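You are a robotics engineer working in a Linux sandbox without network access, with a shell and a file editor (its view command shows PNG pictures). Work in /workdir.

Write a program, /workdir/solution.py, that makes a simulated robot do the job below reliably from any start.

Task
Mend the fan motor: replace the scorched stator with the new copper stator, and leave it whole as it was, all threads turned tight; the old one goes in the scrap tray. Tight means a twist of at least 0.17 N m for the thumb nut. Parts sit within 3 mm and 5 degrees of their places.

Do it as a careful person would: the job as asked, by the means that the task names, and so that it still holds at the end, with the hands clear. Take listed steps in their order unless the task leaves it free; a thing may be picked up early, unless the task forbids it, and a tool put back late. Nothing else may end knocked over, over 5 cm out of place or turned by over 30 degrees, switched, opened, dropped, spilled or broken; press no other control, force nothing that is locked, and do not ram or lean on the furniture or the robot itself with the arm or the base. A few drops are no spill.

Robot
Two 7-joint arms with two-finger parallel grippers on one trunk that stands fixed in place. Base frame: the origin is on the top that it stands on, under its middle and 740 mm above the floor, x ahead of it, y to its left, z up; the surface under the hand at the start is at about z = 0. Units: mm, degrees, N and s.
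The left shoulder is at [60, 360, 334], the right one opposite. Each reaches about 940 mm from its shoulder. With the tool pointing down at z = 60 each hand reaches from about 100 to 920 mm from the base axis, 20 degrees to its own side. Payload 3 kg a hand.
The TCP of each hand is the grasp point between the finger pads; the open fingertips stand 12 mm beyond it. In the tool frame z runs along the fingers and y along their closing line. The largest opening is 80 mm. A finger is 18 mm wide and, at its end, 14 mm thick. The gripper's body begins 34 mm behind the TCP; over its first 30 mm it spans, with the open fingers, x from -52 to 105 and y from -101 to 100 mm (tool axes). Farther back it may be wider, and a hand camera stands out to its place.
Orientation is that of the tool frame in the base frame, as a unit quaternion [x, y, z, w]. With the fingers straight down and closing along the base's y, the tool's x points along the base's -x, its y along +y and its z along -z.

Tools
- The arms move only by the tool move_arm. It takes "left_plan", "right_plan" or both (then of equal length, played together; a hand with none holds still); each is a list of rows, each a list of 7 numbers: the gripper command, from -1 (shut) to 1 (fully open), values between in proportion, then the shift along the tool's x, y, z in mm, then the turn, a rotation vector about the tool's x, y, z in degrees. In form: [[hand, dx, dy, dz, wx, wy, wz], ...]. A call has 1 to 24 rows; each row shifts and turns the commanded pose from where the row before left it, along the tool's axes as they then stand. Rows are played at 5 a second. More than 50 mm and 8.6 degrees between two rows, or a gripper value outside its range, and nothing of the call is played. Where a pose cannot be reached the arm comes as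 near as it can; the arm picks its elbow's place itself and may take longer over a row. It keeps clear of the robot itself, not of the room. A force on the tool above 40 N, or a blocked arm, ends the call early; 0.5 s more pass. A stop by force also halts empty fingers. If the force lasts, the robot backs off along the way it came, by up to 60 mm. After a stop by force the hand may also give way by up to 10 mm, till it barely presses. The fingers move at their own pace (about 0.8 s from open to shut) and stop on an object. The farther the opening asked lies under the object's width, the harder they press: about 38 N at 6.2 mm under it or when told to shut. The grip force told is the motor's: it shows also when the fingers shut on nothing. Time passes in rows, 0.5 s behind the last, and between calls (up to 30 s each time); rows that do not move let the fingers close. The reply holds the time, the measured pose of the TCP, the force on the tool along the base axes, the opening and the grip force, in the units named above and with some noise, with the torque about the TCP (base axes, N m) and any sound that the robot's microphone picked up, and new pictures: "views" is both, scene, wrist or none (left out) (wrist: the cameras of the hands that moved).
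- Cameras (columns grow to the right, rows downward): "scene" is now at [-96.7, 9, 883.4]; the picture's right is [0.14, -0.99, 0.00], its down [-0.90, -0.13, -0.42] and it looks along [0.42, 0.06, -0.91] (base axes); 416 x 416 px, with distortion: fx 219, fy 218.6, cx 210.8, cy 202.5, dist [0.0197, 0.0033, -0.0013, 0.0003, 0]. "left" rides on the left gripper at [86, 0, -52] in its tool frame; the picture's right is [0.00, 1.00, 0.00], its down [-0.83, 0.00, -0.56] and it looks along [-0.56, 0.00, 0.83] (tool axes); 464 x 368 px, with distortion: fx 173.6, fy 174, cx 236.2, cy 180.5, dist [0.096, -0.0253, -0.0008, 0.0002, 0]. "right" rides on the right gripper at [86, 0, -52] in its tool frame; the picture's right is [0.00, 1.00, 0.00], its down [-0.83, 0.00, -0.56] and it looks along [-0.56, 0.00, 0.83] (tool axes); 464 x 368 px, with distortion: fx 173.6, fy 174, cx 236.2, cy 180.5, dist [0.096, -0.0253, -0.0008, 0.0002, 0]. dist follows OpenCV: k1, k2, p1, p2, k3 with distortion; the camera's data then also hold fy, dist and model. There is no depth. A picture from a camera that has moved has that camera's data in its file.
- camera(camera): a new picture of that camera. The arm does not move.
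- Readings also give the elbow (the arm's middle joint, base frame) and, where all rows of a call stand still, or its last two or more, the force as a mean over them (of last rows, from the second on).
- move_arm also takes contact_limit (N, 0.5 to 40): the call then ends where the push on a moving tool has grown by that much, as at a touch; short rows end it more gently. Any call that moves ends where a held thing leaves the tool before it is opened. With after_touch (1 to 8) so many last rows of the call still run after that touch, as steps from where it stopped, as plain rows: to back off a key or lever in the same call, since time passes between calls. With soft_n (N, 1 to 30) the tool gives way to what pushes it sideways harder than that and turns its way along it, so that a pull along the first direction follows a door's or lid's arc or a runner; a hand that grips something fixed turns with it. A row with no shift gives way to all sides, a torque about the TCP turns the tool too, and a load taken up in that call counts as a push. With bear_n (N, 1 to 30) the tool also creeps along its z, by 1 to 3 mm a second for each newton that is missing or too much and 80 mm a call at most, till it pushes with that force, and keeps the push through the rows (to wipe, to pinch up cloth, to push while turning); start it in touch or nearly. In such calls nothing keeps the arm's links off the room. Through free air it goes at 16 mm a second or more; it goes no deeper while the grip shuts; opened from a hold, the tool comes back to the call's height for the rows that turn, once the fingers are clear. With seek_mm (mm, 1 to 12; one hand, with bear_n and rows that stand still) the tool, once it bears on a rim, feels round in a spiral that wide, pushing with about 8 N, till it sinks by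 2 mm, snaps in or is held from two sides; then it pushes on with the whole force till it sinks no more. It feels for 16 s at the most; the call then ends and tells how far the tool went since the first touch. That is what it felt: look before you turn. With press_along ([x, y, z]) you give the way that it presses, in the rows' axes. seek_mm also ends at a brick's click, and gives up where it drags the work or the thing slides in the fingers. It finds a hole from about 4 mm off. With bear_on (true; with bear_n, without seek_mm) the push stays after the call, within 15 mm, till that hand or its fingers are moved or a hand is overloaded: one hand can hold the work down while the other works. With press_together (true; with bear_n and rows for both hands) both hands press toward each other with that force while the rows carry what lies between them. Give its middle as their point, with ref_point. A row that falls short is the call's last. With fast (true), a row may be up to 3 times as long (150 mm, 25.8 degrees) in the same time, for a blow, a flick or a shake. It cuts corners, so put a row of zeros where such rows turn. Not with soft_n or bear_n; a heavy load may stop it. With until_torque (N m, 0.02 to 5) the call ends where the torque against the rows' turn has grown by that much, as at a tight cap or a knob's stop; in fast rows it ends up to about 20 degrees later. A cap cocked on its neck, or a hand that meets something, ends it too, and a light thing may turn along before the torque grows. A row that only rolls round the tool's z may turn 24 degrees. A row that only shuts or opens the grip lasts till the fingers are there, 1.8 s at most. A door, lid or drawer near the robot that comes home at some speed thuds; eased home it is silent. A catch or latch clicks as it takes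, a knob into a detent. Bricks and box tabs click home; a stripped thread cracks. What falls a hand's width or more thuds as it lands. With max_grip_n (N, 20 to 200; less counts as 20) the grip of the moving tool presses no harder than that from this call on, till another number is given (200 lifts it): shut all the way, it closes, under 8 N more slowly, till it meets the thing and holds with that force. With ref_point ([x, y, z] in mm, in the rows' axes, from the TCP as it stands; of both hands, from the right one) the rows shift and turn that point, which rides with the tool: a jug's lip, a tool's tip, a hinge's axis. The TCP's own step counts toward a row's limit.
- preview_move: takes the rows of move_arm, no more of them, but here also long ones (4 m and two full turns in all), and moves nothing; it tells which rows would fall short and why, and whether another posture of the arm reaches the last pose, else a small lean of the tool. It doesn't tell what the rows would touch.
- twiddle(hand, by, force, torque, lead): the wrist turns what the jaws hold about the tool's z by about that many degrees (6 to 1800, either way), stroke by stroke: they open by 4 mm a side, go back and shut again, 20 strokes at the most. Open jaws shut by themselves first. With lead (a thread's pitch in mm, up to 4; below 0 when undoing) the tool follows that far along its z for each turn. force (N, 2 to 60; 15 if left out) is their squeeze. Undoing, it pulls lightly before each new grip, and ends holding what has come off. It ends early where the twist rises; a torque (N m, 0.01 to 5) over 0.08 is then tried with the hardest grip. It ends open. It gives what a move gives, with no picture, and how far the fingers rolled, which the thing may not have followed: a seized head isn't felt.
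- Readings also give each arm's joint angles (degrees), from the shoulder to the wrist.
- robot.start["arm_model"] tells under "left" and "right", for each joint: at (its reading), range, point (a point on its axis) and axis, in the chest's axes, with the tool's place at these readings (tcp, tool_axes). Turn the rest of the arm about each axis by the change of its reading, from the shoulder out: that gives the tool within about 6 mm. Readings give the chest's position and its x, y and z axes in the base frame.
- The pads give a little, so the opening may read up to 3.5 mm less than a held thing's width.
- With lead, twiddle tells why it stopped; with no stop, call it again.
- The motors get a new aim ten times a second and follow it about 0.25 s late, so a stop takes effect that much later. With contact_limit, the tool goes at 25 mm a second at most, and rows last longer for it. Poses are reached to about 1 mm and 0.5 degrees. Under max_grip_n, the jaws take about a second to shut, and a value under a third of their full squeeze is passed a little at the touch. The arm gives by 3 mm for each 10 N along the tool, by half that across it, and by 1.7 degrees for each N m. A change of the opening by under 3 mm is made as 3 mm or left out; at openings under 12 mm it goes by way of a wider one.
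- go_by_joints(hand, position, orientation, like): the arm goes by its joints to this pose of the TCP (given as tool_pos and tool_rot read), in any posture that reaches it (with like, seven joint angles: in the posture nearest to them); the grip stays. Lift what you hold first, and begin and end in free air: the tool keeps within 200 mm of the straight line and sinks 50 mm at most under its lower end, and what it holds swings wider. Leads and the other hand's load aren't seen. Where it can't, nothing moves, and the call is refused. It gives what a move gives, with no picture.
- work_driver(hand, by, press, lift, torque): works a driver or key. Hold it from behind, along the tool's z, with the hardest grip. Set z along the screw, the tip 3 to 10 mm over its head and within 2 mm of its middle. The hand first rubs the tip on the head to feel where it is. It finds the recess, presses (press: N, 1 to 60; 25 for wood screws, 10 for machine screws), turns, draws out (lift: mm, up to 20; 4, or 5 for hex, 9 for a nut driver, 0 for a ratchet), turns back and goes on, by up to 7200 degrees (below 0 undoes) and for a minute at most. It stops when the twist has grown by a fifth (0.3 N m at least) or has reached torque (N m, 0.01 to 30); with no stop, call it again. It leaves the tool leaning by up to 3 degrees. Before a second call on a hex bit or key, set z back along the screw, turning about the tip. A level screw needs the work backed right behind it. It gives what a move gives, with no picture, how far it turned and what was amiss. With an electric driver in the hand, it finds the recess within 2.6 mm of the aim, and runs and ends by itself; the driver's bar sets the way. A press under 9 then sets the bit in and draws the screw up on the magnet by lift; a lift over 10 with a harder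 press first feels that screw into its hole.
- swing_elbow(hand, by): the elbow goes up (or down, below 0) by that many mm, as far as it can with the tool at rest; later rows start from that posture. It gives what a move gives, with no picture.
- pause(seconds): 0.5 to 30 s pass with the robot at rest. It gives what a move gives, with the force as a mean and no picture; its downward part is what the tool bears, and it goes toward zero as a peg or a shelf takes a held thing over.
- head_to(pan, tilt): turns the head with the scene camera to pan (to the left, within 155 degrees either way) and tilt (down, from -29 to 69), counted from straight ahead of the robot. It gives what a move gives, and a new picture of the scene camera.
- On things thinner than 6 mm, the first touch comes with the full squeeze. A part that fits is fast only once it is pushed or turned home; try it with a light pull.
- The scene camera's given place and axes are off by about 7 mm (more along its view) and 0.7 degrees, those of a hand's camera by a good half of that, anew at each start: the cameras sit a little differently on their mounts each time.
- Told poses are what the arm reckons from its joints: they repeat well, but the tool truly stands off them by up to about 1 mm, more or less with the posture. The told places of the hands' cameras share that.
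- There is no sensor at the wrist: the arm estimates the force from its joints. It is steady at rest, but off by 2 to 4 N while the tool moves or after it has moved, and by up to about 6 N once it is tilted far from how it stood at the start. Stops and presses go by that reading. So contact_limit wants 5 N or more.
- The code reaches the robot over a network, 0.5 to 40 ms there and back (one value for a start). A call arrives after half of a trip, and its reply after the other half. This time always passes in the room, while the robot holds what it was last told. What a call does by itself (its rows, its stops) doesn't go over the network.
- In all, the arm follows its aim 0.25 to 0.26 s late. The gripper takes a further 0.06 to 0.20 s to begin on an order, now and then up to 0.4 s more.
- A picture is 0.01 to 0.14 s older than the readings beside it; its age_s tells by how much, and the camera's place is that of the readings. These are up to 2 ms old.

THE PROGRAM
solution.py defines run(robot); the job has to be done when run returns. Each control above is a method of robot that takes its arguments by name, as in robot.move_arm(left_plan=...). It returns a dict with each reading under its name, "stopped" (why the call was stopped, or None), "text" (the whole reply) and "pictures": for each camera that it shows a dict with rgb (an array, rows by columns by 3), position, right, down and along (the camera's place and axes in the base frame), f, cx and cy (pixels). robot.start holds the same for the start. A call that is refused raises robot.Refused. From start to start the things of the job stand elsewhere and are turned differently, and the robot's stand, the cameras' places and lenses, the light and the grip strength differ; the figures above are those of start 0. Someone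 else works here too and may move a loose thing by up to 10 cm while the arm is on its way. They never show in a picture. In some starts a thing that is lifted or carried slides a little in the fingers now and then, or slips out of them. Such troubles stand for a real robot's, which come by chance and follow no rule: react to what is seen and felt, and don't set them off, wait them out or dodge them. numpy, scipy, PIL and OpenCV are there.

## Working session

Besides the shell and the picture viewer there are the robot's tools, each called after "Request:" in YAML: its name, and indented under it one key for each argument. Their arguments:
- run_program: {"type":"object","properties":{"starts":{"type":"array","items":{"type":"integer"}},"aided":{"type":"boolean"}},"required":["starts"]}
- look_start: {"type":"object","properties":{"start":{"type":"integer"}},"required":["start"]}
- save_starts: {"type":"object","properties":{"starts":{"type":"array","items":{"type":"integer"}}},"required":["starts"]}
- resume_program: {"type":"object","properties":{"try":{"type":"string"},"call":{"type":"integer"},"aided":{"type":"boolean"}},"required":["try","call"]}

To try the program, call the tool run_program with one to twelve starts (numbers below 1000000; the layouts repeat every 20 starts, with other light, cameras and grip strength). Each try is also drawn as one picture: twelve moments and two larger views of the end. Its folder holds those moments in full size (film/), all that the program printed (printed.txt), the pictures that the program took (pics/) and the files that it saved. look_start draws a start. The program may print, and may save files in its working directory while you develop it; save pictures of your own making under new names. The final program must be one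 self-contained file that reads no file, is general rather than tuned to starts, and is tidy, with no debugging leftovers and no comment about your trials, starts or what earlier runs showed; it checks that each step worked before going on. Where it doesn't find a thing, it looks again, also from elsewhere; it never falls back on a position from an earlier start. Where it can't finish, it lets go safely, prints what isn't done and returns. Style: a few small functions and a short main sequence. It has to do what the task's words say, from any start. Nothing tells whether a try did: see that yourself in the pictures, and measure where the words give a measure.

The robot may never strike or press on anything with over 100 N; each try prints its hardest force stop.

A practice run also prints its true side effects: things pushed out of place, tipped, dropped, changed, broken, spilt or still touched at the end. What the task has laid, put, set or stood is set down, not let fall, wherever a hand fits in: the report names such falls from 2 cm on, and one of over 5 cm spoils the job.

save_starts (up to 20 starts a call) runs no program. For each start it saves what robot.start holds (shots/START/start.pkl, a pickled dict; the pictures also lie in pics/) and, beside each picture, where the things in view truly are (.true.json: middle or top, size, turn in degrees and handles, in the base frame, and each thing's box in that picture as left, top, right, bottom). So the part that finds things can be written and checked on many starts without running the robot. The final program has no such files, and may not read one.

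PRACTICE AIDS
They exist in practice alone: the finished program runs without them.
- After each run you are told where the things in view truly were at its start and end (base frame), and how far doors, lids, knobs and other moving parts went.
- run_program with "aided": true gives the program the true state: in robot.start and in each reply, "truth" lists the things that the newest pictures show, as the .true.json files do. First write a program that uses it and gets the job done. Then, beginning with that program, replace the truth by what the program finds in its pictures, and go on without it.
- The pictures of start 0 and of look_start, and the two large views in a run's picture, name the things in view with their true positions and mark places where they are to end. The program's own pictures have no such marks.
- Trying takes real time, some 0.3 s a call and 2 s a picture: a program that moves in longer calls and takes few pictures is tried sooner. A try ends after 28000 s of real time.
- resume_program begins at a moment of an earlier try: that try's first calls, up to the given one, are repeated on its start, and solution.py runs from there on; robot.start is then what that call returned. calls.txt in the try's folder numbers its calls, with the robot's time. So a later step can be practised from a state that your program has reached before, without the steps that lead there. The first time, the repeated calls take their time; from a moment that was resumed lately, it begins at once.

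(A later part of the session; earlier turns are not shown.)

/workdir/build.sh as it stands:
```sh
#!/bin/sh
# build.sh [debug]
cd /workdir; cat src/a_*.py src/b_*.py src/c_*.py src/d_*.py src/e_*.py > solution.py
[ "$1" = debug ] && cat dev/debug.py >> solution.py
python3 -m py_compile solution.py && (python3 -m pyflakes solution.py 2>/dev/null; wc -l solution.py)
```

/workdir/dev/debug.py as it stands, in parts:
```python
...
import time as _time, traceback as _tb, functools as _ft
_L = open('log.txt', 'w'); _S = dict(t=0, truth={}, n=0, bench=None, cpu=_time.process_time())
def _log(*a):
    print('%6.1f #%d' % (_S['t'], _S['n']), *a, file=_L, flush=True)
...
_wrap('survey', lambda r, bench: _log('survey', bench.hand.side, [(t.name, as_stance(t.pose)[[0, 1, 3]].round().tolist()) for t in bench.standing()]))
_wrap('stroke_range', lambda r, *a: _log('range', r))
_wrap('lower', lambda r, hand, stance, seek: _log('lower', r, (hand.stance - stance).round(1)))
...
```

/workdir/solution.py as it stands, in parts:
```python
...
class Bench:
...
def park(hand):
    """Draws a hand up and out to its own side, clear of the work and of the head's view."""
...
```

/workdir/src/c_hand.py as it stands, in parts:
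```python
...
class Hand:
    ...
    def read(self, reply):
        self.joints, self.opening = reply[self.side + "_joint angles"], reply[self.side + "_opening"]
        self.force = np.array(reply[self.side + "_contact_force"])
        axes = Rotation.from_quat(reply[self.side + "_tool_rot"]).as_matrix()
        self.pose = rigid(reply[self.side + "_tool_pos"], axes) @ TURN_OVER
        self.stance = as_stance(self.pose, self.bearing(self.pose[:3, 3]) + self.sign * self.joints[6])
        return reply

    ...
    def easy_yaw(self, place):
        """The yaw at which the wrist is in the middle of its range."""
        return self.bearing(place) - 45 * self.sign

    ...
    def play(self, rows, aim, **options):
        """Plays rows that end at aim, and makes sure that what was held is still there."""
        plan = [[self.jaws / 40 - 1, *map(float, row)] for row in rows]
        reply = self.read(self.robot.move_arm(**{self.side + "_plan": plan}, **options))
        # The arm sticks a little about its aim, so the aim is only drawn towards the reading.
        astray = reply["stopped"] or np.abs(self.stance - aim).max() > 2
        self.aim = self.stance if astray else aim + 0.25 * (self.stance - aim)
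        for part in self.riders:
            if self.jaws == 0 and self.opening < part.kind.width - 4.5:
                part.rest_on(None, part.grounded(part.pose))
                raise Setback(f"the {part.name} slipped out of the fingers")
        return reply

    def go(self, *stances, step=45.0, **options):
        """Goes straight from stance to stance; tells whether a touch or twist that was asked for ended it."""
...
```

Request:
run_program:
  starts: [0]
  aided: true

```text
start 0: the program crashed; ended at 376 s after 223 calls; force stops 1, the hardest at 40 N; side effects: none; picture: runs/019_start0/film.png
truly, at the start (base frame, mm): motor base middle [255.0, 141.0, 52.0], turned -132.0 degrees; copper stator middle [314.0, -30.0, 20.0], turned 19.0 degrees; bearing bracket middle [255.0, 141.0, 82.0], turned -132.0 degrees; thumb nut middle [287.0, 176.0, 101.0], turned -132.0 degrees; thumb nut middle [223.0, 105.0, 101.0], turned -132.0 degrees; scorched stator middle [255.0, 141.0, 47.0], turned -132.0 degrees; scrap top [290.0, -170.0, 4.0], turned -90.0 degrees; fan motor leaflet middle [558.0, 180.0, 133.0], turned -100.0 degrees; rotor block middle [360.0, 270.0, 10.0], turned -90.0 degrees; scrap tray middle [290.0, -170.0, 11.0], turned -90.0 degrees
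truly, at the end (base frame, mm): motor base middle [256.0, 144.0, 52.0], turned -129.0 degrees; rotor middle [359.0, 269.0, 55.0], turned -136.0 degrees; thrust collar middle [358.0, 270.0, 66.0], turned -136.0 degrees; thumb nut middle [91.0, 152.0, 7.0], turned -61.0 degrees; scorched stator middle [256.0, 144.0, 47.0], turned -129.0 degrees; rotor block middle [360.0, 270.0, 10.0], turned -90.0 degrees; fan motor leaflet middle [558.0, 180.0, 133.0], turned -100.0 degrees
Trying again: the right hand was stopped: stopped in row 9 (right hand): the force on the tool passed its limit at 40 N (the readings are from after the stop); the commanded pose is now the measured one.
Trying again: the right hand fell short of [226. 103. 110.   0.   0.   0.].
Traceback (most recent call last):
  File "solution.py", line 1061, in run
    try: _run(_Spy(robot))
         ~~~~^^^^^^^^^^^^^
  File "solution.py", line 999, in run
    persist(step, bench, *arguments)
    ~~~~~~~^^^^^^^^^^^^^^^^^^^^^^^^^
  File "solution.py", line 1041, in g
    r = f(*a, **k)
  File "solution.py", line 874, in persist
    return step(*arguments)
  File "solution.py", line 892, in scrap
    hand = bench.hands[bench.hand.ease(bench.tray.pose[:3, 3]) < 0]
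           ~~~~~~~~~~~^^^^^^^^^^^^^^^^^^^^^^^^^^^^^^^^^^^^^^^^^^^^^
TypeError: list indices must be integers or slices, not numpy.bool
```

```bash
cd /workdir && grep -v '   \. ' runs/019_start0/log.txt | cut -c1-230 | head -70; echo; grep -n -B9 -A8 'passed its limit' runs/019_start0/log.txt | cut -c1-220 | head -40
```

```text
   0.0 #0 STEP survey [] cpu 0
   8.2 #5 survey right [('leaflet', [512.0, 175.0, -9.0]), ('scrap tray', [268.0, -175.0, 0.0]), ('motor', [233.0, 133.0, 48.0]), ('rotor block', [336.0, 262.0, 0.0]), ('new stator', [292.0, -25.0, -20.0])]
   8.2 #5 STEP unscrew ['thumb nut'] cpu 2
  19.1 #9 spot motor True [0.12 0.64] [260.  139.6  -6.9  47.9] err [ 4.4 -1.5 -6.9] yaw -0.1 tilt 0
  24.2 #12 spot motor True [0.69 0.69] [258.1 144.   -6.3  47.8] err [ 3.   2.5 -6.3] yaw -0.2 tilt 0
  28.9 #15 spot motor True [0.75 0.75] [253.8 144.2  -6.   48. ] err [-1.1  3.2 -6. ] yaw 0.0 tilt 0
  34.0 #18 spot motor True [0.64] [251.1 141.5  -8.   47.8] err [-3.9  0.1 -8. ] yaw -0.2 tilt 0
  37.9 #21 spot motor True [0.74 0.74] [252.7 137.7  -6.9  48. ] err [-2.7 -3.2 -6.9] yaw 0.0 tilt 0
  37.9 #21 mount right [ 0.89  1.01 -8.23  0.07 -0.02 -0.28] err [ 0.1 -0.5  0. ] yaw 0.1 tilt 0
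  37.9 #21 range (np.float64(-1.8305669605231856), np.float64(233.16943303947681))
  50.1 #26 spot motor True [0.61] [ 2.558e+02  1.408e+02 -1.000e-01  4.830e+01] err [ 0.8 -0.2 -0.1] yaw 0.3 tilt 0
  54.0 #29 spot motor True [0.61] [ 2.563e+02  1.409e+02 -2.000e-01  4.830e+01] err [ 1.3 -0.1 -0.2] yaw 0.3 tilt 0
  72.2 #39 PRINT Trying again: the right hand was stopped: stopped in row 9 (right hand): the force on the tool passed its limit at 40 N (the readings are from after the stop); the commanded pose is now the measured one.
  72.2 #39 range (np.float64(-1.9626466977218655), np.float64(233.03735330227812))
  77.8 #43 spot motor True [0.61] [ 2.566e+02  1.396e+02 -1.000e-01  5.030e+01] err [ 1.6  0.6 -0.1] yaw 0.3 tilt 0
  81.7 #46 spot motor True [0.63] [256.8 139.9   0.3  50.4] err [1.8 0.9 0.3] yaw 0.4 tilt 0
 109.8 #59 PRINT Trying again: the right hand fell short of [226. 103. 110.   0.   0.   0.].
 109.8 #59 range (np.float64(-2.2433194643562473), np.float64(232.75668053564374))
 113.7 #63 spot motor True [0.62] [ 2.568e+02  1.420e+02 -1.000e-01  4.960e+01] err [ 1.8 -0.  -0.1] yaw 0.6 tilt 0
 117.6 #66 spot motor True [0.61] [256.8 142.1   0.4  49.6] err [1.7 0.  0.4] yaw 0.6 tilt 0
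 196.1 #105 inhand thumb nut fit 0.84 seen [  1.8  -0.5 -16.2  -0.    0.8   0.1] kept [ -0.   0. -14.   0.   0.   0.] err [-0.7 -0.4  1.1] yaw 0.0 tilt 0
 197.1 #106 STEP stow ['thumb nut'] cpu 9
 203.0 #109 inhand thumb nut fit 0.89 seen [  2.    0.3 -15.9   0.   -0.4  -0. ] kept [ -0.   0. -14.   0.   0.   0.] err [ 0.2 -0.5  1.3] yaw 0.0 tilt 0
 207.4 #112 lower True [-0.5  0.1  1.3 -0.2  0.2 -0.1]
 210.3 #115 spot thumb nut True [0.88] [ 91.5 151.5   0.8  66.9] err [ 0.5 -0.5  0.8] yaw 0.0 tilt 0
 210.3 #115 STEP unscrew ['thumb nut'] cpu 9
 210.3 #115 range (np.float64(-5.431879341353493), np.float64(229.5681206586465))
 217.7 #119 spot motor True [0.62] [256.2 143.1   0.4  51.3] err [1.2 0.1 0.4] yaw 0.3 tilt 0
 221.7 #122 spot motor True [0.58] [255.8 143.    1.   51.2] err [0.8 0.  1. ] yaw 0.2 tilt 0
 302.5 #169 inhand thumb nut fit 0.78 seen [  3.7  -0.5 -16.1   0.   -1.8   0. ] kept [  0.   0. -14.   0.   0.   0.] err [0.3 0.7 0.2] yaw 0.0 tilt 0
 303.4 #170 STEP stow ['thumb nut'] cpu 10
 308.8 #173 inhand thumb nut fit 0.88 seen [  3.5  -0.  -15.8  -0.   -1.9  -0.1] kept [  0.   0. -14.   0.   0.   0.] err [ 0.3 -1.3  0.5] yaw 0.0 tilt 0
 313.2 #176 lower True [ 0.2 -0.4  0.6  0.1 -0.  -0.1]
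 316.2 #179 spot thumb nut True [0.88] [ 4.400e+02 -1.643e+02 -3.000e-01  1.392e+02] err [-0.  -1.3 -0.3] yaw 0.0 tilt 0
 316.2 #179 STEP stow ['bracket'] cpu 10
 322.8 #183 spot motor True [0.61] [255.8 143.9   0.3  51.2] err [-0.2 -0.1  0.3] yaw 0.2 tilt 0
 326.7 #186 spot motor True [0.55] [256.3 144.2   0.8  51.1] err [0.2 0.2 0.8] yaw 0.1 tilt 0
 329.4 #189 inhand bracket fit 0.46 seen [ -1.6   0.4 -35.6   0.4   0.2  -0. ] kept [ -0.3   0.  -36.1   0.    0.    0. ] err [1.3 0.2 0.4] yaw 0.1 tilt 0
 337.0 #193 inhand bracket fit 0.66 seen [ -1.7   0.4 -35.4   0.    0.3   0.1] kept [ -0.3   0.  -36.1   0.    0.    0. ] err [0.5 0.8 0.7] yaw 0.0 tilt 0
 341.1 #196 lower True [ 0.2  0.1  1.1  0.  -0.2 -0.1]
 344.1 #199 spot bracket True [0.74] [ 479.1 -288.8    1.4   45.1] err [-0.9 -0.8  0.7] yaw 0.1 tilt 0
 344.1 #199 STEP fit ['rotor', 'rotor block', 2.0, 0] cpu 10
 350.7 #203 spot motor True [0.64] [ 2.567e+02  1.428e+02 -1.000e-01  5.100e+01] err [ 0.6 -1.2 -0.1] yaw 0.0 tilt 0
 354.6 #206 spot motor True [0.69] [256.7 143.1  -0.   51.2] err [ 0.7 -0.9 -0. ] yaw 0.2 tilt 0
 357.2 #209 inhand rotor fit 0.44 seen [ -0.9   0.6 -83.4   0.1  -0.8  -0.1] kept [  0.1   0.  -85.2   0.1   0.    0. ] err [ 2. -1. -0.] yaw 0.0 tilt 0
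 363.4 #213 spot rotor block True [0.32 0.94] [ 3.606e+02  2.684e+02 -5.000e-01  1.000e-01] err [ 0.6 -1.6 -0.5] yaw 0.1 tilt 0
 366.3 #216 spot rotor block True [0.94] [ 3.604e+02  2.685e+02 -4.000e-01 -1.000e-01] err [ 0.4 -1.5 -0.4] yaw -0.1 tilt 0
 367.1 #217 inhand rotor fit 0.60 seen [ -0.7   0.4 -84.9   0.1  -0.2  -0. ] kept [  0.1   0.  -85.2   0.1   0.    0. ] err [ 1.6 -0.9 -0.7] yaw 0.0 tilt 0
 373.3 #220 lower True [ 0.5 -0.3 -1.4 -0.3 -0.1  0.2]
 376.3 #223 spot rotor block True [0.66] [ 3.600e+02  2.686e+02 -4.000e-01  2.000e-01] err [-0.  -1.4 -0.4] yaw 0.2 tilt 0
 376.3 #223 STEP scrap ['scorched stator'] cpu 11
 376.3 #223 Traceback (most recent call last):
  File "solution.py", line 1061, in run
    try: _run(_Spy(robot))
         ~~~~^^^^^^^^^^^^^
  File "solution.py", line 999, in run
    persist(step, bench, *arguments)
    ~~~~~~~^^^^^^^^^^^^^^^^^^^^^^^^^
  File "solution.py", line 1041, in g
    r = f(*a, **k)
  File "solution.py", line 874, in persist
    return step(*arguments)
  File "solution.py", line 892, in scrap
    hand = bench.hands[bench.hand.ease(bench.tray.pose[:3, 3]) < 0]
           ~~~~~~~~~~~^^^^^^^^^^^^^^^^^^^^^^^^^^^^^^^^^^^^^^^^^^^^^
TypeError: list indices must be integers or slices, not numpy.bool


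41-  54.9 #30    . r move 1  [224.2, 104.5, 108.6, -1.5, -0.0, -0.1] o 40.0 F [-1.6, -0.7, 1.5] Tz 0.05 q [31, 18, 37, 138, -22, 29, 88] 
42-  55.8 #31    . r move 1  [224.2, 104.5, 108.5, -2.1, -0.0, -0.1] o 34.0 F [-1.1, -0.6, 2.2] Tz 0.0 q [31, 18, 36, 138, -22, 29, 88] 
43-  56.5 #32    . r move 1  [224.1, 104.4, 107.4, -1.5, -0.0, -0.1] o 34.0 F [-0.5, -1.0, 0.8] Tz 0.0 q [31, 18, 36, 138, -22, 29, 88] 
44-  57.5 #33    . r move 1 {'max_grip_n': 200} [224.1, 104.4, 107.3, -1.5, 0.0, 0.0] o 23.1 F [-0.8, -1.1, 1.3] Tz 0.04 q [31, 18, 36, 138, -22, 29, 88] 
45-  60.1 #34    . r move 10  [223.2, 102.3, 108.5, -126.6, -0.2, 0.2] o 23.1 F [-5.3, -9.7, -0.7] Tz -0.14 q [-3, 44, 71, 134, -62, 49, -121] 
46-  61.8 #35    . r move 1  [222.8, 101.7, 107.6, -126.1, -0.1, 0.2] o 34.1 F [-0.3, 0.1, -0.8] Tz -0.1 q [-3, 44, 70, 134, -62, 48, -121] 
47-  67.2 #36    . r move 24  [225.9, 107.5, 109.5, 44.6, -0.2, -0.1] o 34.1 F [0.0, -0.7, 0.4] Tz -0.01 q [23, 20, 44, 137, -29, 30, 46] 
48-  68.9 #37    . r move 6  [226.2, 107.7, 109.4, -2.3, 0.0, 0.1] o 34.1 F [0.9, -0.7, 0.8] Tz -0.08 q [31, 18, 36, 137, -22, 29, 88] 
49-  70.0 #38    . r move 1 {'max_grip_n': 200} [224.8, 104.5, 107.5, -2.1, -0.0, -0.3] o 21.6 F [-3.2, -9.9, 1.9] Tz -0.08 q [31, 18, 36, 137, -22, 29, 88] 
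50:  72.2 #39    . r move 10  [220.7, 103.5, 107.9, 161.8, -0.1, 0.0] o 21.6 F [-4.2, -1.8, -2.4] Tz -0.08 q [3, 34, 63, 135, -51, 40, -55] ['stopped in row 9 (right hand): the force on the tool passed its limit at 40 N 
51:  72.2 #39 PRINT Trying again: the right hand was stopped: stopped in row 9 (right hand): the force on the tool passed its limit at 40 N (the readings are from after the stop); the commanded pose is now the measured o
52-  72.2 #39 range (np.float64(-1.9626466977218655), np.float64(233.03735330227812))
53-  73.6 #40    . r move 1  [220.8, 103.5, 107.8, 161.8, -0.1, 0.0] o 39.6 F [0.0, 1.1, 1.2] Tz -0.08 q [3, 34, 63, 135, -51, 39, -55] 
54-  74.7 #41    . r move 3  [222.4, 104.2, 165.7, 161.8, -0.1, -0.1] o 39.6 F [-0.2, 0.3, 0.4] Tz -0.02 q [-7, 29, 76, 136, -41, 44, -61] 
55-  77.0 #42    . r move 9  [224.1, 105.9, 163.5, -1.9, 0.1, -0.2] o 39.6 F [-1.1, -0.6, -0.3] Tz -0.07 q [20, 10, 49, 137, -13, 36, 82] 
56-  77.8 #43    . r move 1 {'views': 'wrist'} [224.1, 105.9, 163.4, -1.8, 0.1, -0.5] o 39.6 F [-1.1, -0.6, -0.3] Tz -0.08 q [20, 10, 49, 137, -13, 36, 82] 
57-  77.8 #43 spot motor True [0.61] [ 2.566e+02  1.396e+02 -1.000e-01  5.030e+01] err [ 1.6  0.6 -0.1] yaw 0.3 tilt 0
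58-  78.6 #44    . r move 1  [225.8, 103.2, 143.4, -0.2, 0.1, -0.2] o 39.6 F [0.9, 0.2, -0.4] Tz 0.0 q [22, 13, 46, 138, -18, 33, 83] 
59-  81.0 #45    . r move 9 {'contact_limit': 7.0} [225.7, 102.9, 108.5, 0.0, 0.1, 0.0] o 39.6 F [-0.1, -0.4, 1.7] Tz 0.05 q [26, 19, 41, 138, -25, 29, 88] 
```

```bash
cd /workdir && python3 - <<'EOF'
p='/workdir/src/c_hand.py'; s=open(p).read()
old=s[s.index("        # The arm sticks a little"):s.index("        for part in self.riders:\n            if self.jaws")]
s=s.replace(old,'''        if reply["stopped"] or "bear_n" in options or np.abs(self.stance - aim).max() > 5:
            self.aim = self.stance
        else:  # the arm sticks a little about its aim, so a reading in free air counts only in part
            self.aim = aim + 0.25 * (self.stance - aim) * bool(self.jaws or self.riders)
''')
open(p,'w').write(s)
p='/workdir/dev/debug.py'; s=open(p).read()
s=s.replace("_L = open","np.set_printoptions(suppress=True, precision=2, linewidth=200)\n_L = open")
s=s.replace("_log('range', r)","_log('range', np.round(r))")
open(p,'w').write(s)
EOF
cat > dev/x1.py <<'EOF'
def _run(robot):
    b = Bench(robot); h = b.hand
    park(b.hands[1]); park(h)
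    P = np.array([224., 104, 200, 0, 0, 0]); m = h.easy_yaw(P)
    h.go(P + (0, 0, 150, m, 0, 0)); h.go(P + (0, 0, 0, m, 0, 0))
    def swing():
        rep = h.read(robot.swing_elbow(hand='right', by=200)); _log('swing', h.stance - h.aim, rep['right_elbow'])
    for lo, hi, sw in ((-117, 117, 0), (-117, 117, 1), (-70, 140, 0), (-140, 70, 0), (-80, 80, 0)):
        _log('CASE', lo, hi, sw); h.go(P + (0, 0, 0, m, 0, 0)); swing()
        for k in range(4):
            h.go(P + (0, 0, 0, m + lo, 0, 0))
            if sw: swing()
            h.go(P + (0, 0, 0, m + hi, 0, 0))
    rep = robot.preview_move(right_plan=[[1, 0, 0, 0, 0, 0, -300], [1, 200, 0, 0, 0, 0, 0], [1, 0, 0, 0, 0, 0, 600]]); _log(rep)
EOF
./build.sh debug; cat dev/x1.py >> solution.py
```

```text
1066 solution.py
```

Request:
run_program:
  starts: [0]
  aided: true

```text
start 0: the program crashed; ended at 116 s after 61 calls; force stops 0; side effects: none; picture: runs/020_start0/film.png
truly, at the start (base frame, mm): motor base middle [255.0, 141.0, 52.0], turned -132.0 degrees; copper stator middle [314.0, -30.0, 20.0], turned 19.0 degrees; bearing bracket middle [255.0, 141.0, 82.0], turned -132.0 degrees; thumb nut middle [287.0, 176.0, 101.0], turned -132.0 degrees; thumb nut middle [223.0, 105.0, 101.0], turned -132.0 degrees; scorched stator middle [255.0, 141.0, 47.0], turned -132.0 degrees; scrap top [290.0, -170.0, 4.0], turned -90.0 degrees; fan motor leaflet middle [558.0, 180.0, 133.0], turned -100.0 degrees; rotor block middle [360.0, 270.0, 10.0], turned -90.0 degrees; scrap tray middle [290.0, -170.0, 11.0], turned -90.0 degrees
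truly, at the end (base frame, mm): motor base middle [255.0, 141.0, 52.0], turned -132.0 degrees; copper stator middle [314.0, -30.0, 20.0], turned 19.0 degrees; rotor middle [255.0, 141.0, 71.0], turned -132.0 degrees; bearing bracket middle [255.0, 141.0, 82.0], turned -132.0 degrees; thumb nut middle [287.0, 176.0, 101.0], turned -132.0 degrees; thumb nut middle [223.0, 105.0, 101.0], turned -132.0 degrees; scorched stator middle [255.0, 141.0, 47.0], turned -132.0 degrees; scrap top [290.0, -170.0, 4.0], turned -90.0 degrees; rotor block middle [360.0, 270.0, 10.0], turned -90.0 degrees; scrap tray middle [290.0, -170.0, 11.0], turned -90.0 degrees; fan motor leaflet middle [558.0, 180.0, 133.0], turned -100.0 degrees
Traceback (most recent call last):
  File "solution.py", line 1063, in run
    try: _run(_Spy(robot))
         ~~~~^^^^^^^^^^^^^
  File "solution.py", line 1080, in _run
    rep = robot.preview_move(right_plan=[[1, 0, 0, 0, 0, 0, -300], [1, 200, 0, 0, 0, 0, 0], [1, 0, 0, 0, 0, 0, 600]]); _log(rep)
  File "solution.py", line 1028, in call
    rep = getattr(s._r, name)(**kw); _S['t'] = rep.get('time_s', _S['t'])
Refused: 600 is not a number from -400 to 400
```

```bash
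cd /workdir && sed -e 's/ o [0-9.]* F .* q / q /; s/  *\. r //' runs/020_start0/log.txt | cut -c1-330 | tail -n +5
```

```text
  11.2 #5move 15  [223.3, 105.1, 349.7, 115.6, 0.1, 0.1] q [56, -10, 13, 127, 2, 62, -47] 
  12.7 #6move 4  [225.1, 103.9, 199.9, 115.5, -0.1, 0.1] q [55, 2, 15, 137, 0, 40, -44] 
  12.7 #6 CASE -117 117 0
  14.1 #7move 1  [224.4, 103.6, 199.2, 115.5, -0.2, -0.0] q [55, 2, 15, 138, 0, 39, -44] 
  14.9 #8swin 0 {'hand': 'right', 'by': 200} [224.4, 103.6, 199.3, 115.5, -0.2, -0.0] q [55, 2, 15, 138, 0, 39, -44] ['right hand out of reach, approached as far as the arm can: row 1']
  14.9 #8 swing [ 0.3  -0.3  -0.5  -0.04 -0.12 -0.03] [94.1, -273.0, 647.1]
  16.5 #9move 5  [224.5, 103.6, 199.7, -1.6, -0.2, -0.3] q [55, 2, 14, 137, -1, 40, 73] 
  19.0 #10move 10  [224.1, 103.8, 199.7, -126.7, 0.3, -0.1] q [47, 2, 23, 138, -1, 39, -161] 
  21.5 #11move 10  [223.8, 103.6, 199.5, -2.3, -0.3, -0.1] q [50, 2, 20, 137, -1, 40, 74] 
  24.0 #12move 10  [224.1, 104.0, 199.0, -126.9, 0.2, 0.2] q [42, 2, 28, 137, -2, 40, -161] 
  26.6 #13move 10  [224.6, 104.3, 199.4, -1.8, -0.1, 0.1] q [46, 2, 24, 137, -1, 40, 73] 
  29.1 #14move 10  [223.9, 104.1, 199.4, -127.1, 0.1, 0.1] q [38, 2, 32, 137, -2, 40, -160] 
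  31.6 #15move 10  [224.8, 103.3, 199.9, -2.2, -0.1, 0.0] q [43, 2, 27, 138, -1, 40, 73] 
  34.1 #16move 10  [224.4, 104.0, 198.9, -126.8, -0.1, 0.1] q [35, 2, 34, 137, -2, 40, -160] 
  34.1 #16 CASE -117 117 1
  35.6 #17move 5  [224.4, 104.0, 200.4, 114.9, 0.1, 0.2] q [38, 2, 31, 137, -1, 40, -43] 
  36.5 #18swin 0 {'hand': 'right', 'by': 200} [224.4, 104.0, 200.2, 115.4, 0.1, 0.4] q [38, 2, 31, 137, -1, 40, -43] ['right hand out of reach, approached as far as the arm can: row 1']
  36.5 #18 swing [0.3  0.   0.1  0.04 0.06 0.3 ] [97.9, -274.0, 647.0]
  38.0 #19move 5  [224.4, 103.9, 200.1, -1.7, 0.0, 0.0] q [41, 2, 29, 137, -1, 40, 73] 
  38.8 #20swin 0 {'hand': 'right', 'by': 200} [224.5, 103.8, 200.0, -1.4, 0.0, 0.0] q [41, 2, 29, 137, -1, 40, 73] ['right hand out of reach, approached as far as the arm can: row 1']
  38.8 #20 swing [ 0.4  -0.17 -0.03  0.15  0.    0.  ] [97.0, -273.9, 647.2]
  41.3 #21move 10  [224.0, 103.3, 199.6, -126.8, -0.0, 0.3] q [33, 2, 36, 137, -2, 40, -160] 
  44.0 #22move 10  [224.0, 103.6, 199.9, -1.8, 0.2, -0.1] q [40, 2, 30, 137, -1, 40, 73] 
  44.8 #23swin 0 {'hand': 'right', 'by': 200} [223.9, 103.7, 199.9, -1.5, 0.2, -0.0] q [40, 2, 30, 137, -1, 40, 73] ['right hand out of reach, approached as far as the arm can: row 1']
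  44.8 #23 swing [-0.1  -0.2  -0.07  0.07  0.17  0.03] [97.0, -274.0, 647.0]
  47.3 #24move 10  [224.0, 104.0, 200.0, -126.8, -0.2, -0.2] q [32, 2, 37, 137, -2, 40, -161] 
  49.8 #25move 10  [224.4, 103.6, 200.0, -1.8, -0.2, -0.1] q [39, 2, 31, 137, -2, 40, 73] 
  50.6 #26swin 0 {'hand': 'right', 'by': 200} [224.3, 103.7, 200.0, -1.3, -0.1, -0.1] q [39, 2, 31, 137, -2, 40, 73] ['right hand out of reach, approached as far as the arm can: row 1']
  50.6 #26 swing [ 0.2  -0.2   0.    0.3  -0.06 -0.09] [96.9, -274.0, 646.9]
  53.3 #27move 10  [224.5, 104.0, 200.1, -127.3, -0.1, -0.2] q [31, 2, 38, 137, -2, 40, -160] 
  55.8 #28move 10  [224.5, 103.7, 200.1, -2.1, -0.2, 0.0] q [38, 2, 31, 137, -2, 40, 74] 
  56.6 #29swin 0 {'hand': 'right', 'by': 200} [224.5, 103.7, 200.0, -1.5, -0.1, 0.0] q [38, 2, 31, 137, -2, 40, 73] ['right hand out of reach, approached as far as the arm can: row 1']
  56.6 #29 swing [ 0.38 -0.22 -0.03  0.13 -0.06  0.  ] [97.0, -274.0, 647.0]
  59.1 #30move 10  [224.3, 103.7, 199.8, -127.1, 0.1, -0.1] q [31, 2, 39, 137, -2, 40, -160] 
  59.1 #30 CASE -70 140 0
  60.6 #31move 5  [224.4, 103.5, 199.8, 115.2, -0.2, -0.1] q [34, 2, 35, 138, -2, 39, -43] 
  61.5 #32swin 0 {'hand': 'right', 'by': 200} [224.5, 103.5, 199.8, 115.7, -0.2, -0.1] q [34, 2, 35, 138, -2, 39, -43] ['right hand out of reach, approached as far as the arm can: row 1']
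  61.5 #32 swing [ 0.4  -0.38 -0.15  0.29 -0.16 -0.1 ] [97.9, -275.1, 646.9]
  62.6 #33move 3  [224.4, 103.7, 199.9, 45.2, 0.0, 0.0] q [36, 2, 33, 137, -2, 40, 26] 
  64.9 #34move 9  [224.5, 104.1, 199.9, -103.8, -0.1, 0.1] q [29, 2, 40, 137, -2, 40, -183] 
  67.2 #35move 9  [224.2, 103.6, 199.8, 45.2, 0.2, -0.2] q [36, 2, 34, 137, -2, 40, 26] 
  69.6 #36move 9  [223.9, 104.0, 200.0, -104.0, 0.1, -0.1] q [29, 2, 41, 137, -2, 40, -183] 
  71.9 #37move 9  [224.4, 103.7, 199.7, 45.2, -0.0, 0.1] q [36, 2, 34, 138, -1, 40, 26] 
  74.2 #38move 9  [224.0, 104.2, 199.9, -104.0, 0.0, 0.2] q [29, 2, 41, 137, -3, 40, -183] 
  76.5 #39move 9  [224.0, 103.5, 199.7, 44.9, 0.0, 0.0] q [36, 2, 34, 137, -2, 40, 27] 
  78.8 #40move 9  [224.4, 103.6, 199.8, -103.8, 0.1, -0.3] q [29, 2, 41, 137, -2, 40, -184] 
  78.8 #40 CASE -140 70 0
  80.6 #41move 6  [224.7, 104.0, 200.1, 115.1, -0.2, -0.0] q [33, 2, 36, 137, -2, 40, -43] 
  81.4 #42swin 0 {'hand': 'right', 'by': 200} [224.7, 103.7, 200.2, 115.5, -0.3, 0.0] q [33, 2, 36, 137, -2, 40, -43] ['right hand out of reach, approached as far as the arm can: row 1']
  81.4 #42 swing [ 0.52 -0.3   0.17  0.06 -0.22  0.03] [98.0, -275.0, 646.9]
  83.1 #43move 6  [224.3, 103.5, 200.3, -25.0, 0.1, -0.1] q [37, 2, 32, 137, -1, 40, 96] 
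  85.4 #44move 9  [224.1, 104.0, 199.5, -173.8, 0.1, 0.3] q [31, 2, 39, 137, -2, 40, -113] 
  87.8 #45move 9  [224.3, 103.6, 199.8, -25.0, -0.2, 0.0] q [38, 2, 32, 137, -2, 40, 97] 
  90.1 #46move 9  [224.1, 104.1, 199.4, -174.0, -0.1, -0.0] q [31, 2, 39, 137, -2, 40, -113] 
  92.4 #47move 9  [224.2, 104.2, 200.0, -24.8, 0.1, -0.1] q [37, 2, 32, 137, -1, 40, 96] 
  94.7 #48move 9  [224.7, 104.1, 200.1, -173.9, -0.2, -0.1] q [31, 2, 39, 137, -2, 40, -114] 
  97.0 #49move 9  [224.4, 103.9, 200.1, -24.7, -0.1, 0.2] q [37, 2, 32, 138, -2, 39, 96] 
  99.5 #50move 9  [224.4, 103.6, 200.2, -174.4, 0.1, 0.0] q [31, 2, 39, 137, -2, 40, -113] 
  99.5 #50 CASE -80 80 0
 100.6 #51move 3  [224.6, 104.3, 200.2, 115.1, -0.1, -0.1] q [33, 2, 37, 137, -2, 40, -42] 
 101.4 #52swin 0 {'hand': 'right', 'by': 200} [224.4, 104.3, 200.1, 115.7, -0.1, 0.1] q [33, 2, 37, 137, -2, 40, -43] ['right hand out of reach, approached as far as the arm can: row 1']
 101.4 #52 swing [ 0.25  0.22  0.05  0.32 -0.08  0.09] [99.0, -275.1, 646.9]
 102.7 #53move 4  [224.5, 103.9, 200.0, 35.2, 0.0, 0.3] q [35, 2, 34, 137, -1, 40, 36] 
 104.7 #54move 7  [224.0, 104.2, 199.5, -164.1, -0.2, -0.0] q [30, 2, 39, 137, -2, 40, -123] 
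 106.6 #55move 7  [224.2, 104.3, 199.6, 35.3, 0.0, -0.1] q [36, 2, 34, 137, -2, 40, 37] 
 108.5 #56move 7  [223.9, 103.8, 199.7, -163.8, -0.0, 0.2] q [30, 2, 39, 137, -2, 40, -123] 
 110.4 #57move 7  [224.5, 104.0, 199.9, 35.2, -0.1, -0.1] q [35, 2, 34, 137, -2, 40, 37] 
 112.3 #58move 7  [224.3, 104.6, 199.3, -163.9, -0.4, 0.1] q [30, 2, 39, 137, -2, 40, -123] 
 114.3 #59move 7  [224.5, 103.4, 199.8, 35.0, -0.4, 0.0] q [35, 2, 34, 138, -2, 39, 37] 
 116.3 #60move 7  [224.3, 103.7, 199.5, -164.3, -0.0, 0.1] q [30, 2, 39, 137, -2, 40, -123] 
 116.3 #61 Traceback (most recent call last):
  File "solution.py", line 1063, in run
    try: _run(_Spy(robot))
         ~~~~^^^^^^^^^^^^^
  File "solution.py", line 1080, in _run
    rep = robot.preview_move(right_plan=[[1, 0, 0, 0, 0, 0, -300], [1, 200, 0, 0, 0, 0, 0], [1, 0, 0, 0, 0, 0, 600]]); _log(rep)
  File "solution.py", line 1028, in call
    rep = getattr(s._r, name)(**kw); _S['t'] = rep.get('time_s', _S['t'])
           ~~~~~~~~~~~~^^
Refused: 600 is not a number from -400 to 400
```

```bash
cd /workdir && cat build.sh && wc -l src/*.py dev/debug.py && cat src/a_shapes.py
```

```text
#!/bin/sh
# build.sh [debug]
cd /workdir; cat src/a_*.py src/b_*.py src/c_*.py src/d_*.py src/e_*.py > solution.py
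[ "$1" = debug ] && cat dev/debug.py >> solution.py
python3 -m py_compile solution.py && (python3 -m pyflakes solution.py 2>/dev/null; wc -l solution.py)
  204 src/a_shapes.py
  182 src/b_vision.py
  118 src/c_hand.py
  230 src/d_bench.py
  271 src/e_job.py
   61 dev/debug.py
 1066 total
"""Mend the fan motor: take it apart, swap its stator and put it together again.

Lengths are in mm and angles in degrees. A pose is a 4 x 4 matrix; a stance is a hand's x, y, z, yaw,
pitch and roll. A hand's own frame has z up, away from the fingertips, and its camera on the -x side.
"""
from collections import namedtuple
from functools import lru_cache

import cv2
import numpy as np
from numpy.linalg import inv, norm
from scipy.spatial.transform import Rotation


class Setback(Exception):
    """A step did not work; it may be tried again."""


# ------------------------------------------------------------------ geometry

def frame(x=0.0, y=0.0, z=0.0, yaw=0.0, pitch=0.0, roll=0.0):
    return rigid((x, y, z), Rotation.from_euler("ZYX", (yaw, pitch, roll), degrees=True).as_matrix())


def rigid(position, axes):
    pose = np.eye(4)
    pose[:3, 3], pose[:3, :3] = position, axes
    return pose


def nudge(step):
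    """The pose that shifts by step[:3] and turns by the rotation vector step[3:]."""
    return rigid(step[:3], Rotation.from_rotvec(step[3:], degrees=True).as_matrix())


def as_step(pose):
    return np.r_[pose[:3, 3], Rotation.from_matrix(pose[:3, :3]).as_rotvec(degrees=True)]


def as_stance(pose, near_yaw=0.0):
    yaw, pitch, roll = Rotation.from_matrix(pose[:3, :3]).as_euler("ZYX", degrees=True)
    return np.r_[pose[:3, 3], near_yaw + wrap(yaw - near_yaw), pitch, roll]


def apply(pose, points):
    return points @ pose[:3, :3].T + pose[:3, 3]


def spun(pose, yaw):
    """The pose turned about the vertical through its origin."""
    return rigid(pose[:3, 3], frame(yaw=yaw)[:3, :3] @ pose[:3, :3])


def raised(stance, height):
    return stance + (0, 0, height, 0, 0, 0)


def wrap(angle, period=360.0):
    return (angle + period / 2) % period - period / 2


# A shape is a tuple of upright prisms with rounded corners. A "hole" is cut out of those before it,
# and a "blunt" prism takes up room but shows no sharp edges.
Prism = namedtuple("Prism", "length width corner z0 z1 x y sort", defaults=(0.0, 0.0, "sharp"))


def disc(diameter, z0, z1, x=0.0, y=0.0, sort="sharp"):
    return Prism(diameter, diameter, diameter / 2, z0, z1, x, y, sort)


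def outline(prism, spacing):
    """Points round a prism and their outward normals, seen from above."""
    a, b, r = prism.length / 2 - prism.corner, prism.width / 2 - prism.corner, prism.corner
    n = max(int(1.6 * r / spacing), 3 if a + b == 0 else int(r > 1))
    points, normals = [], []
    for k, (sx, sy) in enumerate(((1, 1), (-1, 1), (-1, -1), (1, -1))):
        turn = (k + (np.arange(n) + 0.5) / max(n, 1)) * np.pi / 2
        arc = np.c_[np.cos(turn), np.sin(turn)]
        start, side = np.array([sx * a, sy * b]), np.array([-(sx + sy) * a, (sx - sy) * b])
        out = np.array([sx - sy, sx + sy]) / 2
        m = int(norm(side) / spacing)
        points += [start + r * arc, start + r * out + np.outer((np.arange(m) + 0.5) / max(m, 1), side)]
        normals += [arc, np.tile(out, (m, 1))]
    return np.vstack(points) + (prism.x, prism.y), np.vstack(normals)


def inside(prism, points, grown=0.0):
    dx = np.abs(points[..., 0] - prism.x) - (prism.length / 2 - prism.corner)
    dy = np.abs(points[..., 1] - prism.y) - (prism.width / 2 - prism.corner)
    within = np.maximum(dx, 0) ** 2 + np.maximum(dy, 0) ** 2 < (prism.corner + grown) ** 2
    return within & (points[..., 2] > prism.z0 - grown) & (points[..., 2] < prism.z1 + grown)


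def filled(shape, points):
    solid = np.zeros(points.shape[:-1], bool)
    for prism in shape:
        solid = solid & ~inside(prism, points, 0.2) if prism.sort == "hole" else solid | inside(prism, points, -0.2)
    return solid


@lru_cache(maxsize=None)
def skin(shape, spacing=3.5):
    """Points all over the outside of a shape."""
    points = []
    for prism in (prism for prism in shape if prism.sort != "hole"):
        rim = outline(prism, spacing)[0]
        x, y = np.meshgrid(*(np.arange(low, high, spacing) for low, high in zip(rim.min(0), rim.max(0))))
        face = np.c_[x.ravel(), y.ravel(), np.full(x.size, (prism.z0 + prism.z1) / 2)]
        face = face[inside(prism, face), :2]
        layers = [(rim, z) for z in np.linspace(prism.z0, prism.z1, 2 + int((prism.z1 - prism.z0) / 10))]
        points += [np.c_[xy, np.full(len(xy), z)] for xy, z in layers + [(face, prism.z0), (face, prism.z1)]]
    return np.vstack(points)


def edges(shape, eye, spacing):
    """Points and directions of a shape's rims, and of its sides as they stand out for an eye."""
    points, ways = [], []
    for prism in (prism for prism in shape if prism.sort != "blunt"):
        rim, normal = outline(prism, spacing)
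        for z in (prism.z0, prism.z1):
            points.append(np.c_[rim, np.full(len(rim), z)])
            ways.append(np.c_[-normal[:, 1], normal[:, 0], np.zeros(len(rim))])
        rim, ahead = outline(prism, 0.5)[0], np.array([prism.x, prism.y]) - eye[:2]
        bearing = np.arctan2((rim - eye[:2]) @ (-ahead[1], ahead[0]), (rim - eye[:2]) @ ahead)
        z = np.arange(prism.z0 + spacing / 2, prism.z1 - 1, spacing)
        if prism.sort == "sharp" and np.ptp(bearing) < 2.5:
            for k in (bearing.argmin(), bearing.argmax()):
                points.append(np.c_[np.tile(rim[k], (len(z), 1)), z])
                ways.append(np.tile((0.0, 0.0, 1.0), (len(z), 1)))
    return np.vstack(points), np.vstack(ways)


# ------------------------------------------------------------------ the things of the job

# Each shape stands on z = 0 and looks the same when turned by its period (0: it is round). A grip is
# the hand's pose on the part and the width that the jaws then read; rests are the ways it can lie.
Kind = namedtuple("Kind", "shape colour period grip width rests", defaults=(None, None, (np.eye(4),)))
STUDS = (-48.0, 48.0)
BASE = Kind((Prism(124, 92, 2, 0, 15.3), *(Prism(23, 18, 0.5, 15.3, 21, x) for x in (-44.5, 44.5)),
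             Prism(66.8, 66.8, 1, 15.3, 40), Prism(57.6, 57.6, 0.5, 35, 40, sort="hole"),
             disc(47.5, 15.3, 35, sort="hole"), disc(20, 15.3, 24), disc(9, 15.3, 24, sort="hole"),
             *(disc(10.3, 21, 88, x) for x in STUDS), *(disc(6, 88, 104, x) for x in STUDS)), "blue", 180)
STATOR = Kind((disc(47, 0, 39.5, sort="blunt"), Prism(56, 56, 5.6, 8, 31.7)), "copper", 90, frame(-10, 0, 27), 56)
ROTOR = Kind((disc(8, 0, 19), disc(30.4, 19, 43), disc(14, 43, 59, sort="blunt"), disc(44.5, 50, 51.5),
              disc(17.5, 59, 69.5), disc(8, 69.5, 106)), "brass", 0, frame(0, 0, 86), 8)
BRACKET = Kind((*(Prism(8, 19, 0.5, 0, 30, x) for x in (-29, 29)), Prism(120, 40, 8.3, 30, 36), disc(26, 36, 48.5),
                disc(10, 30, 48.5, sort="hole"), *(disc(7.6, 30, 36, x, sort="hole") for x in STUDS)),
               "pale", 180, frame(0, 0, 35.5), 40)
NUT = Kind((disc(16, 0, 5.2), disc(24, 5.2, 14.2), disc(6.2, 0, 14.2, sort="hole")), "brass", 0, frame(0, 0, 14), 23)
SCORCHED = STATOR._replace(colour="black")
BLOCK = Kind((Prism(70.2, 70.2, 3.5, 0, 20), disc(9.4, 2, 20, sort="hole")), "tan", 90)
TRAY = Kind((Prism(115, 115, 3, 0, 22), Prism(109, 109, 1, 4, 22, sort="hole")), "red", 90)
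LEAFLET = Kind((Prism(304, 420, 1, -1, 0),), "cream", 360, rests=(frame(z=132.5, pitch=-60.5),))


class Thing:
    """A thing that rests on the table, or on a host (another thing or a hand) with which it moves."""

    def __init__(self, name, kind, host=None, local=np.eye(4)):
        self.name, self.kind, self.host, self.riders = name, kind, None, []
        self.rest_on(host, local)

    def rest_on(self, host, local):
        if self.host:
            self.host.riders.remove(self)
        if host:
            host.riders.append(self)
        self.host, self.local = host, local

    @property
    def pose(self):
        return self.host.pose @ self.local if self.host else self.local

    @property
    def root(self):
        return self.host.root if isinstance(self.host, Thing) else self

    @property
    def radius(self):
        return norm(skin(self.kind.shape)[:, :2], axis=1).max()

    def members(self):
        return [self] + [member for rider in self.riders for member in rider.members()]

    def skin(self):
        return np.vstack([apply(member.pose, skin(member.kind.shape)) for member in self.members()])

    def grounded(self, pose):
        """The pose, raised or lowered till the thing rests on the table."""
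        return frame(z=-apply(pose, skin(self.kind.shape))[:, 2].min()) @ pose

    def seen_edges(self, eye, spacing):
        """The edges of this thing and its riders that an eye sees, all in this thing's frame."""
        places = {member: inv(self.pose) @ member.pose for member in self.root.members()}
        found = [(places[member], *edges(member.kind.shape, apply(inv(places[member]), eye), spacing))
                 for member in self.members()]
        points = np.vstack([apply(place, points) for place, points, _ in found])
        ways = np.vstack([ways @ place[:3, :3].T for place, _, ways in found])
        for steps in (np.r_[1.0, 2.0, 4.0], np.r_[3.0, 5:12, 12:100:2.5]):
            sight = (eye - points) / norm(eye - points, axis=1, keepdims=True)
            rays = points[:, None] + sight[:, None] * steps[:, None]
            hidden = [filled(member.kind.shape, apply(inv(place), rays)).any(1) for member, place in places.items()]
            points, ways = points[~np.any(hidden, axis=0)], ways[~np.any(hidden, axis=0)]
        return points, ways
```

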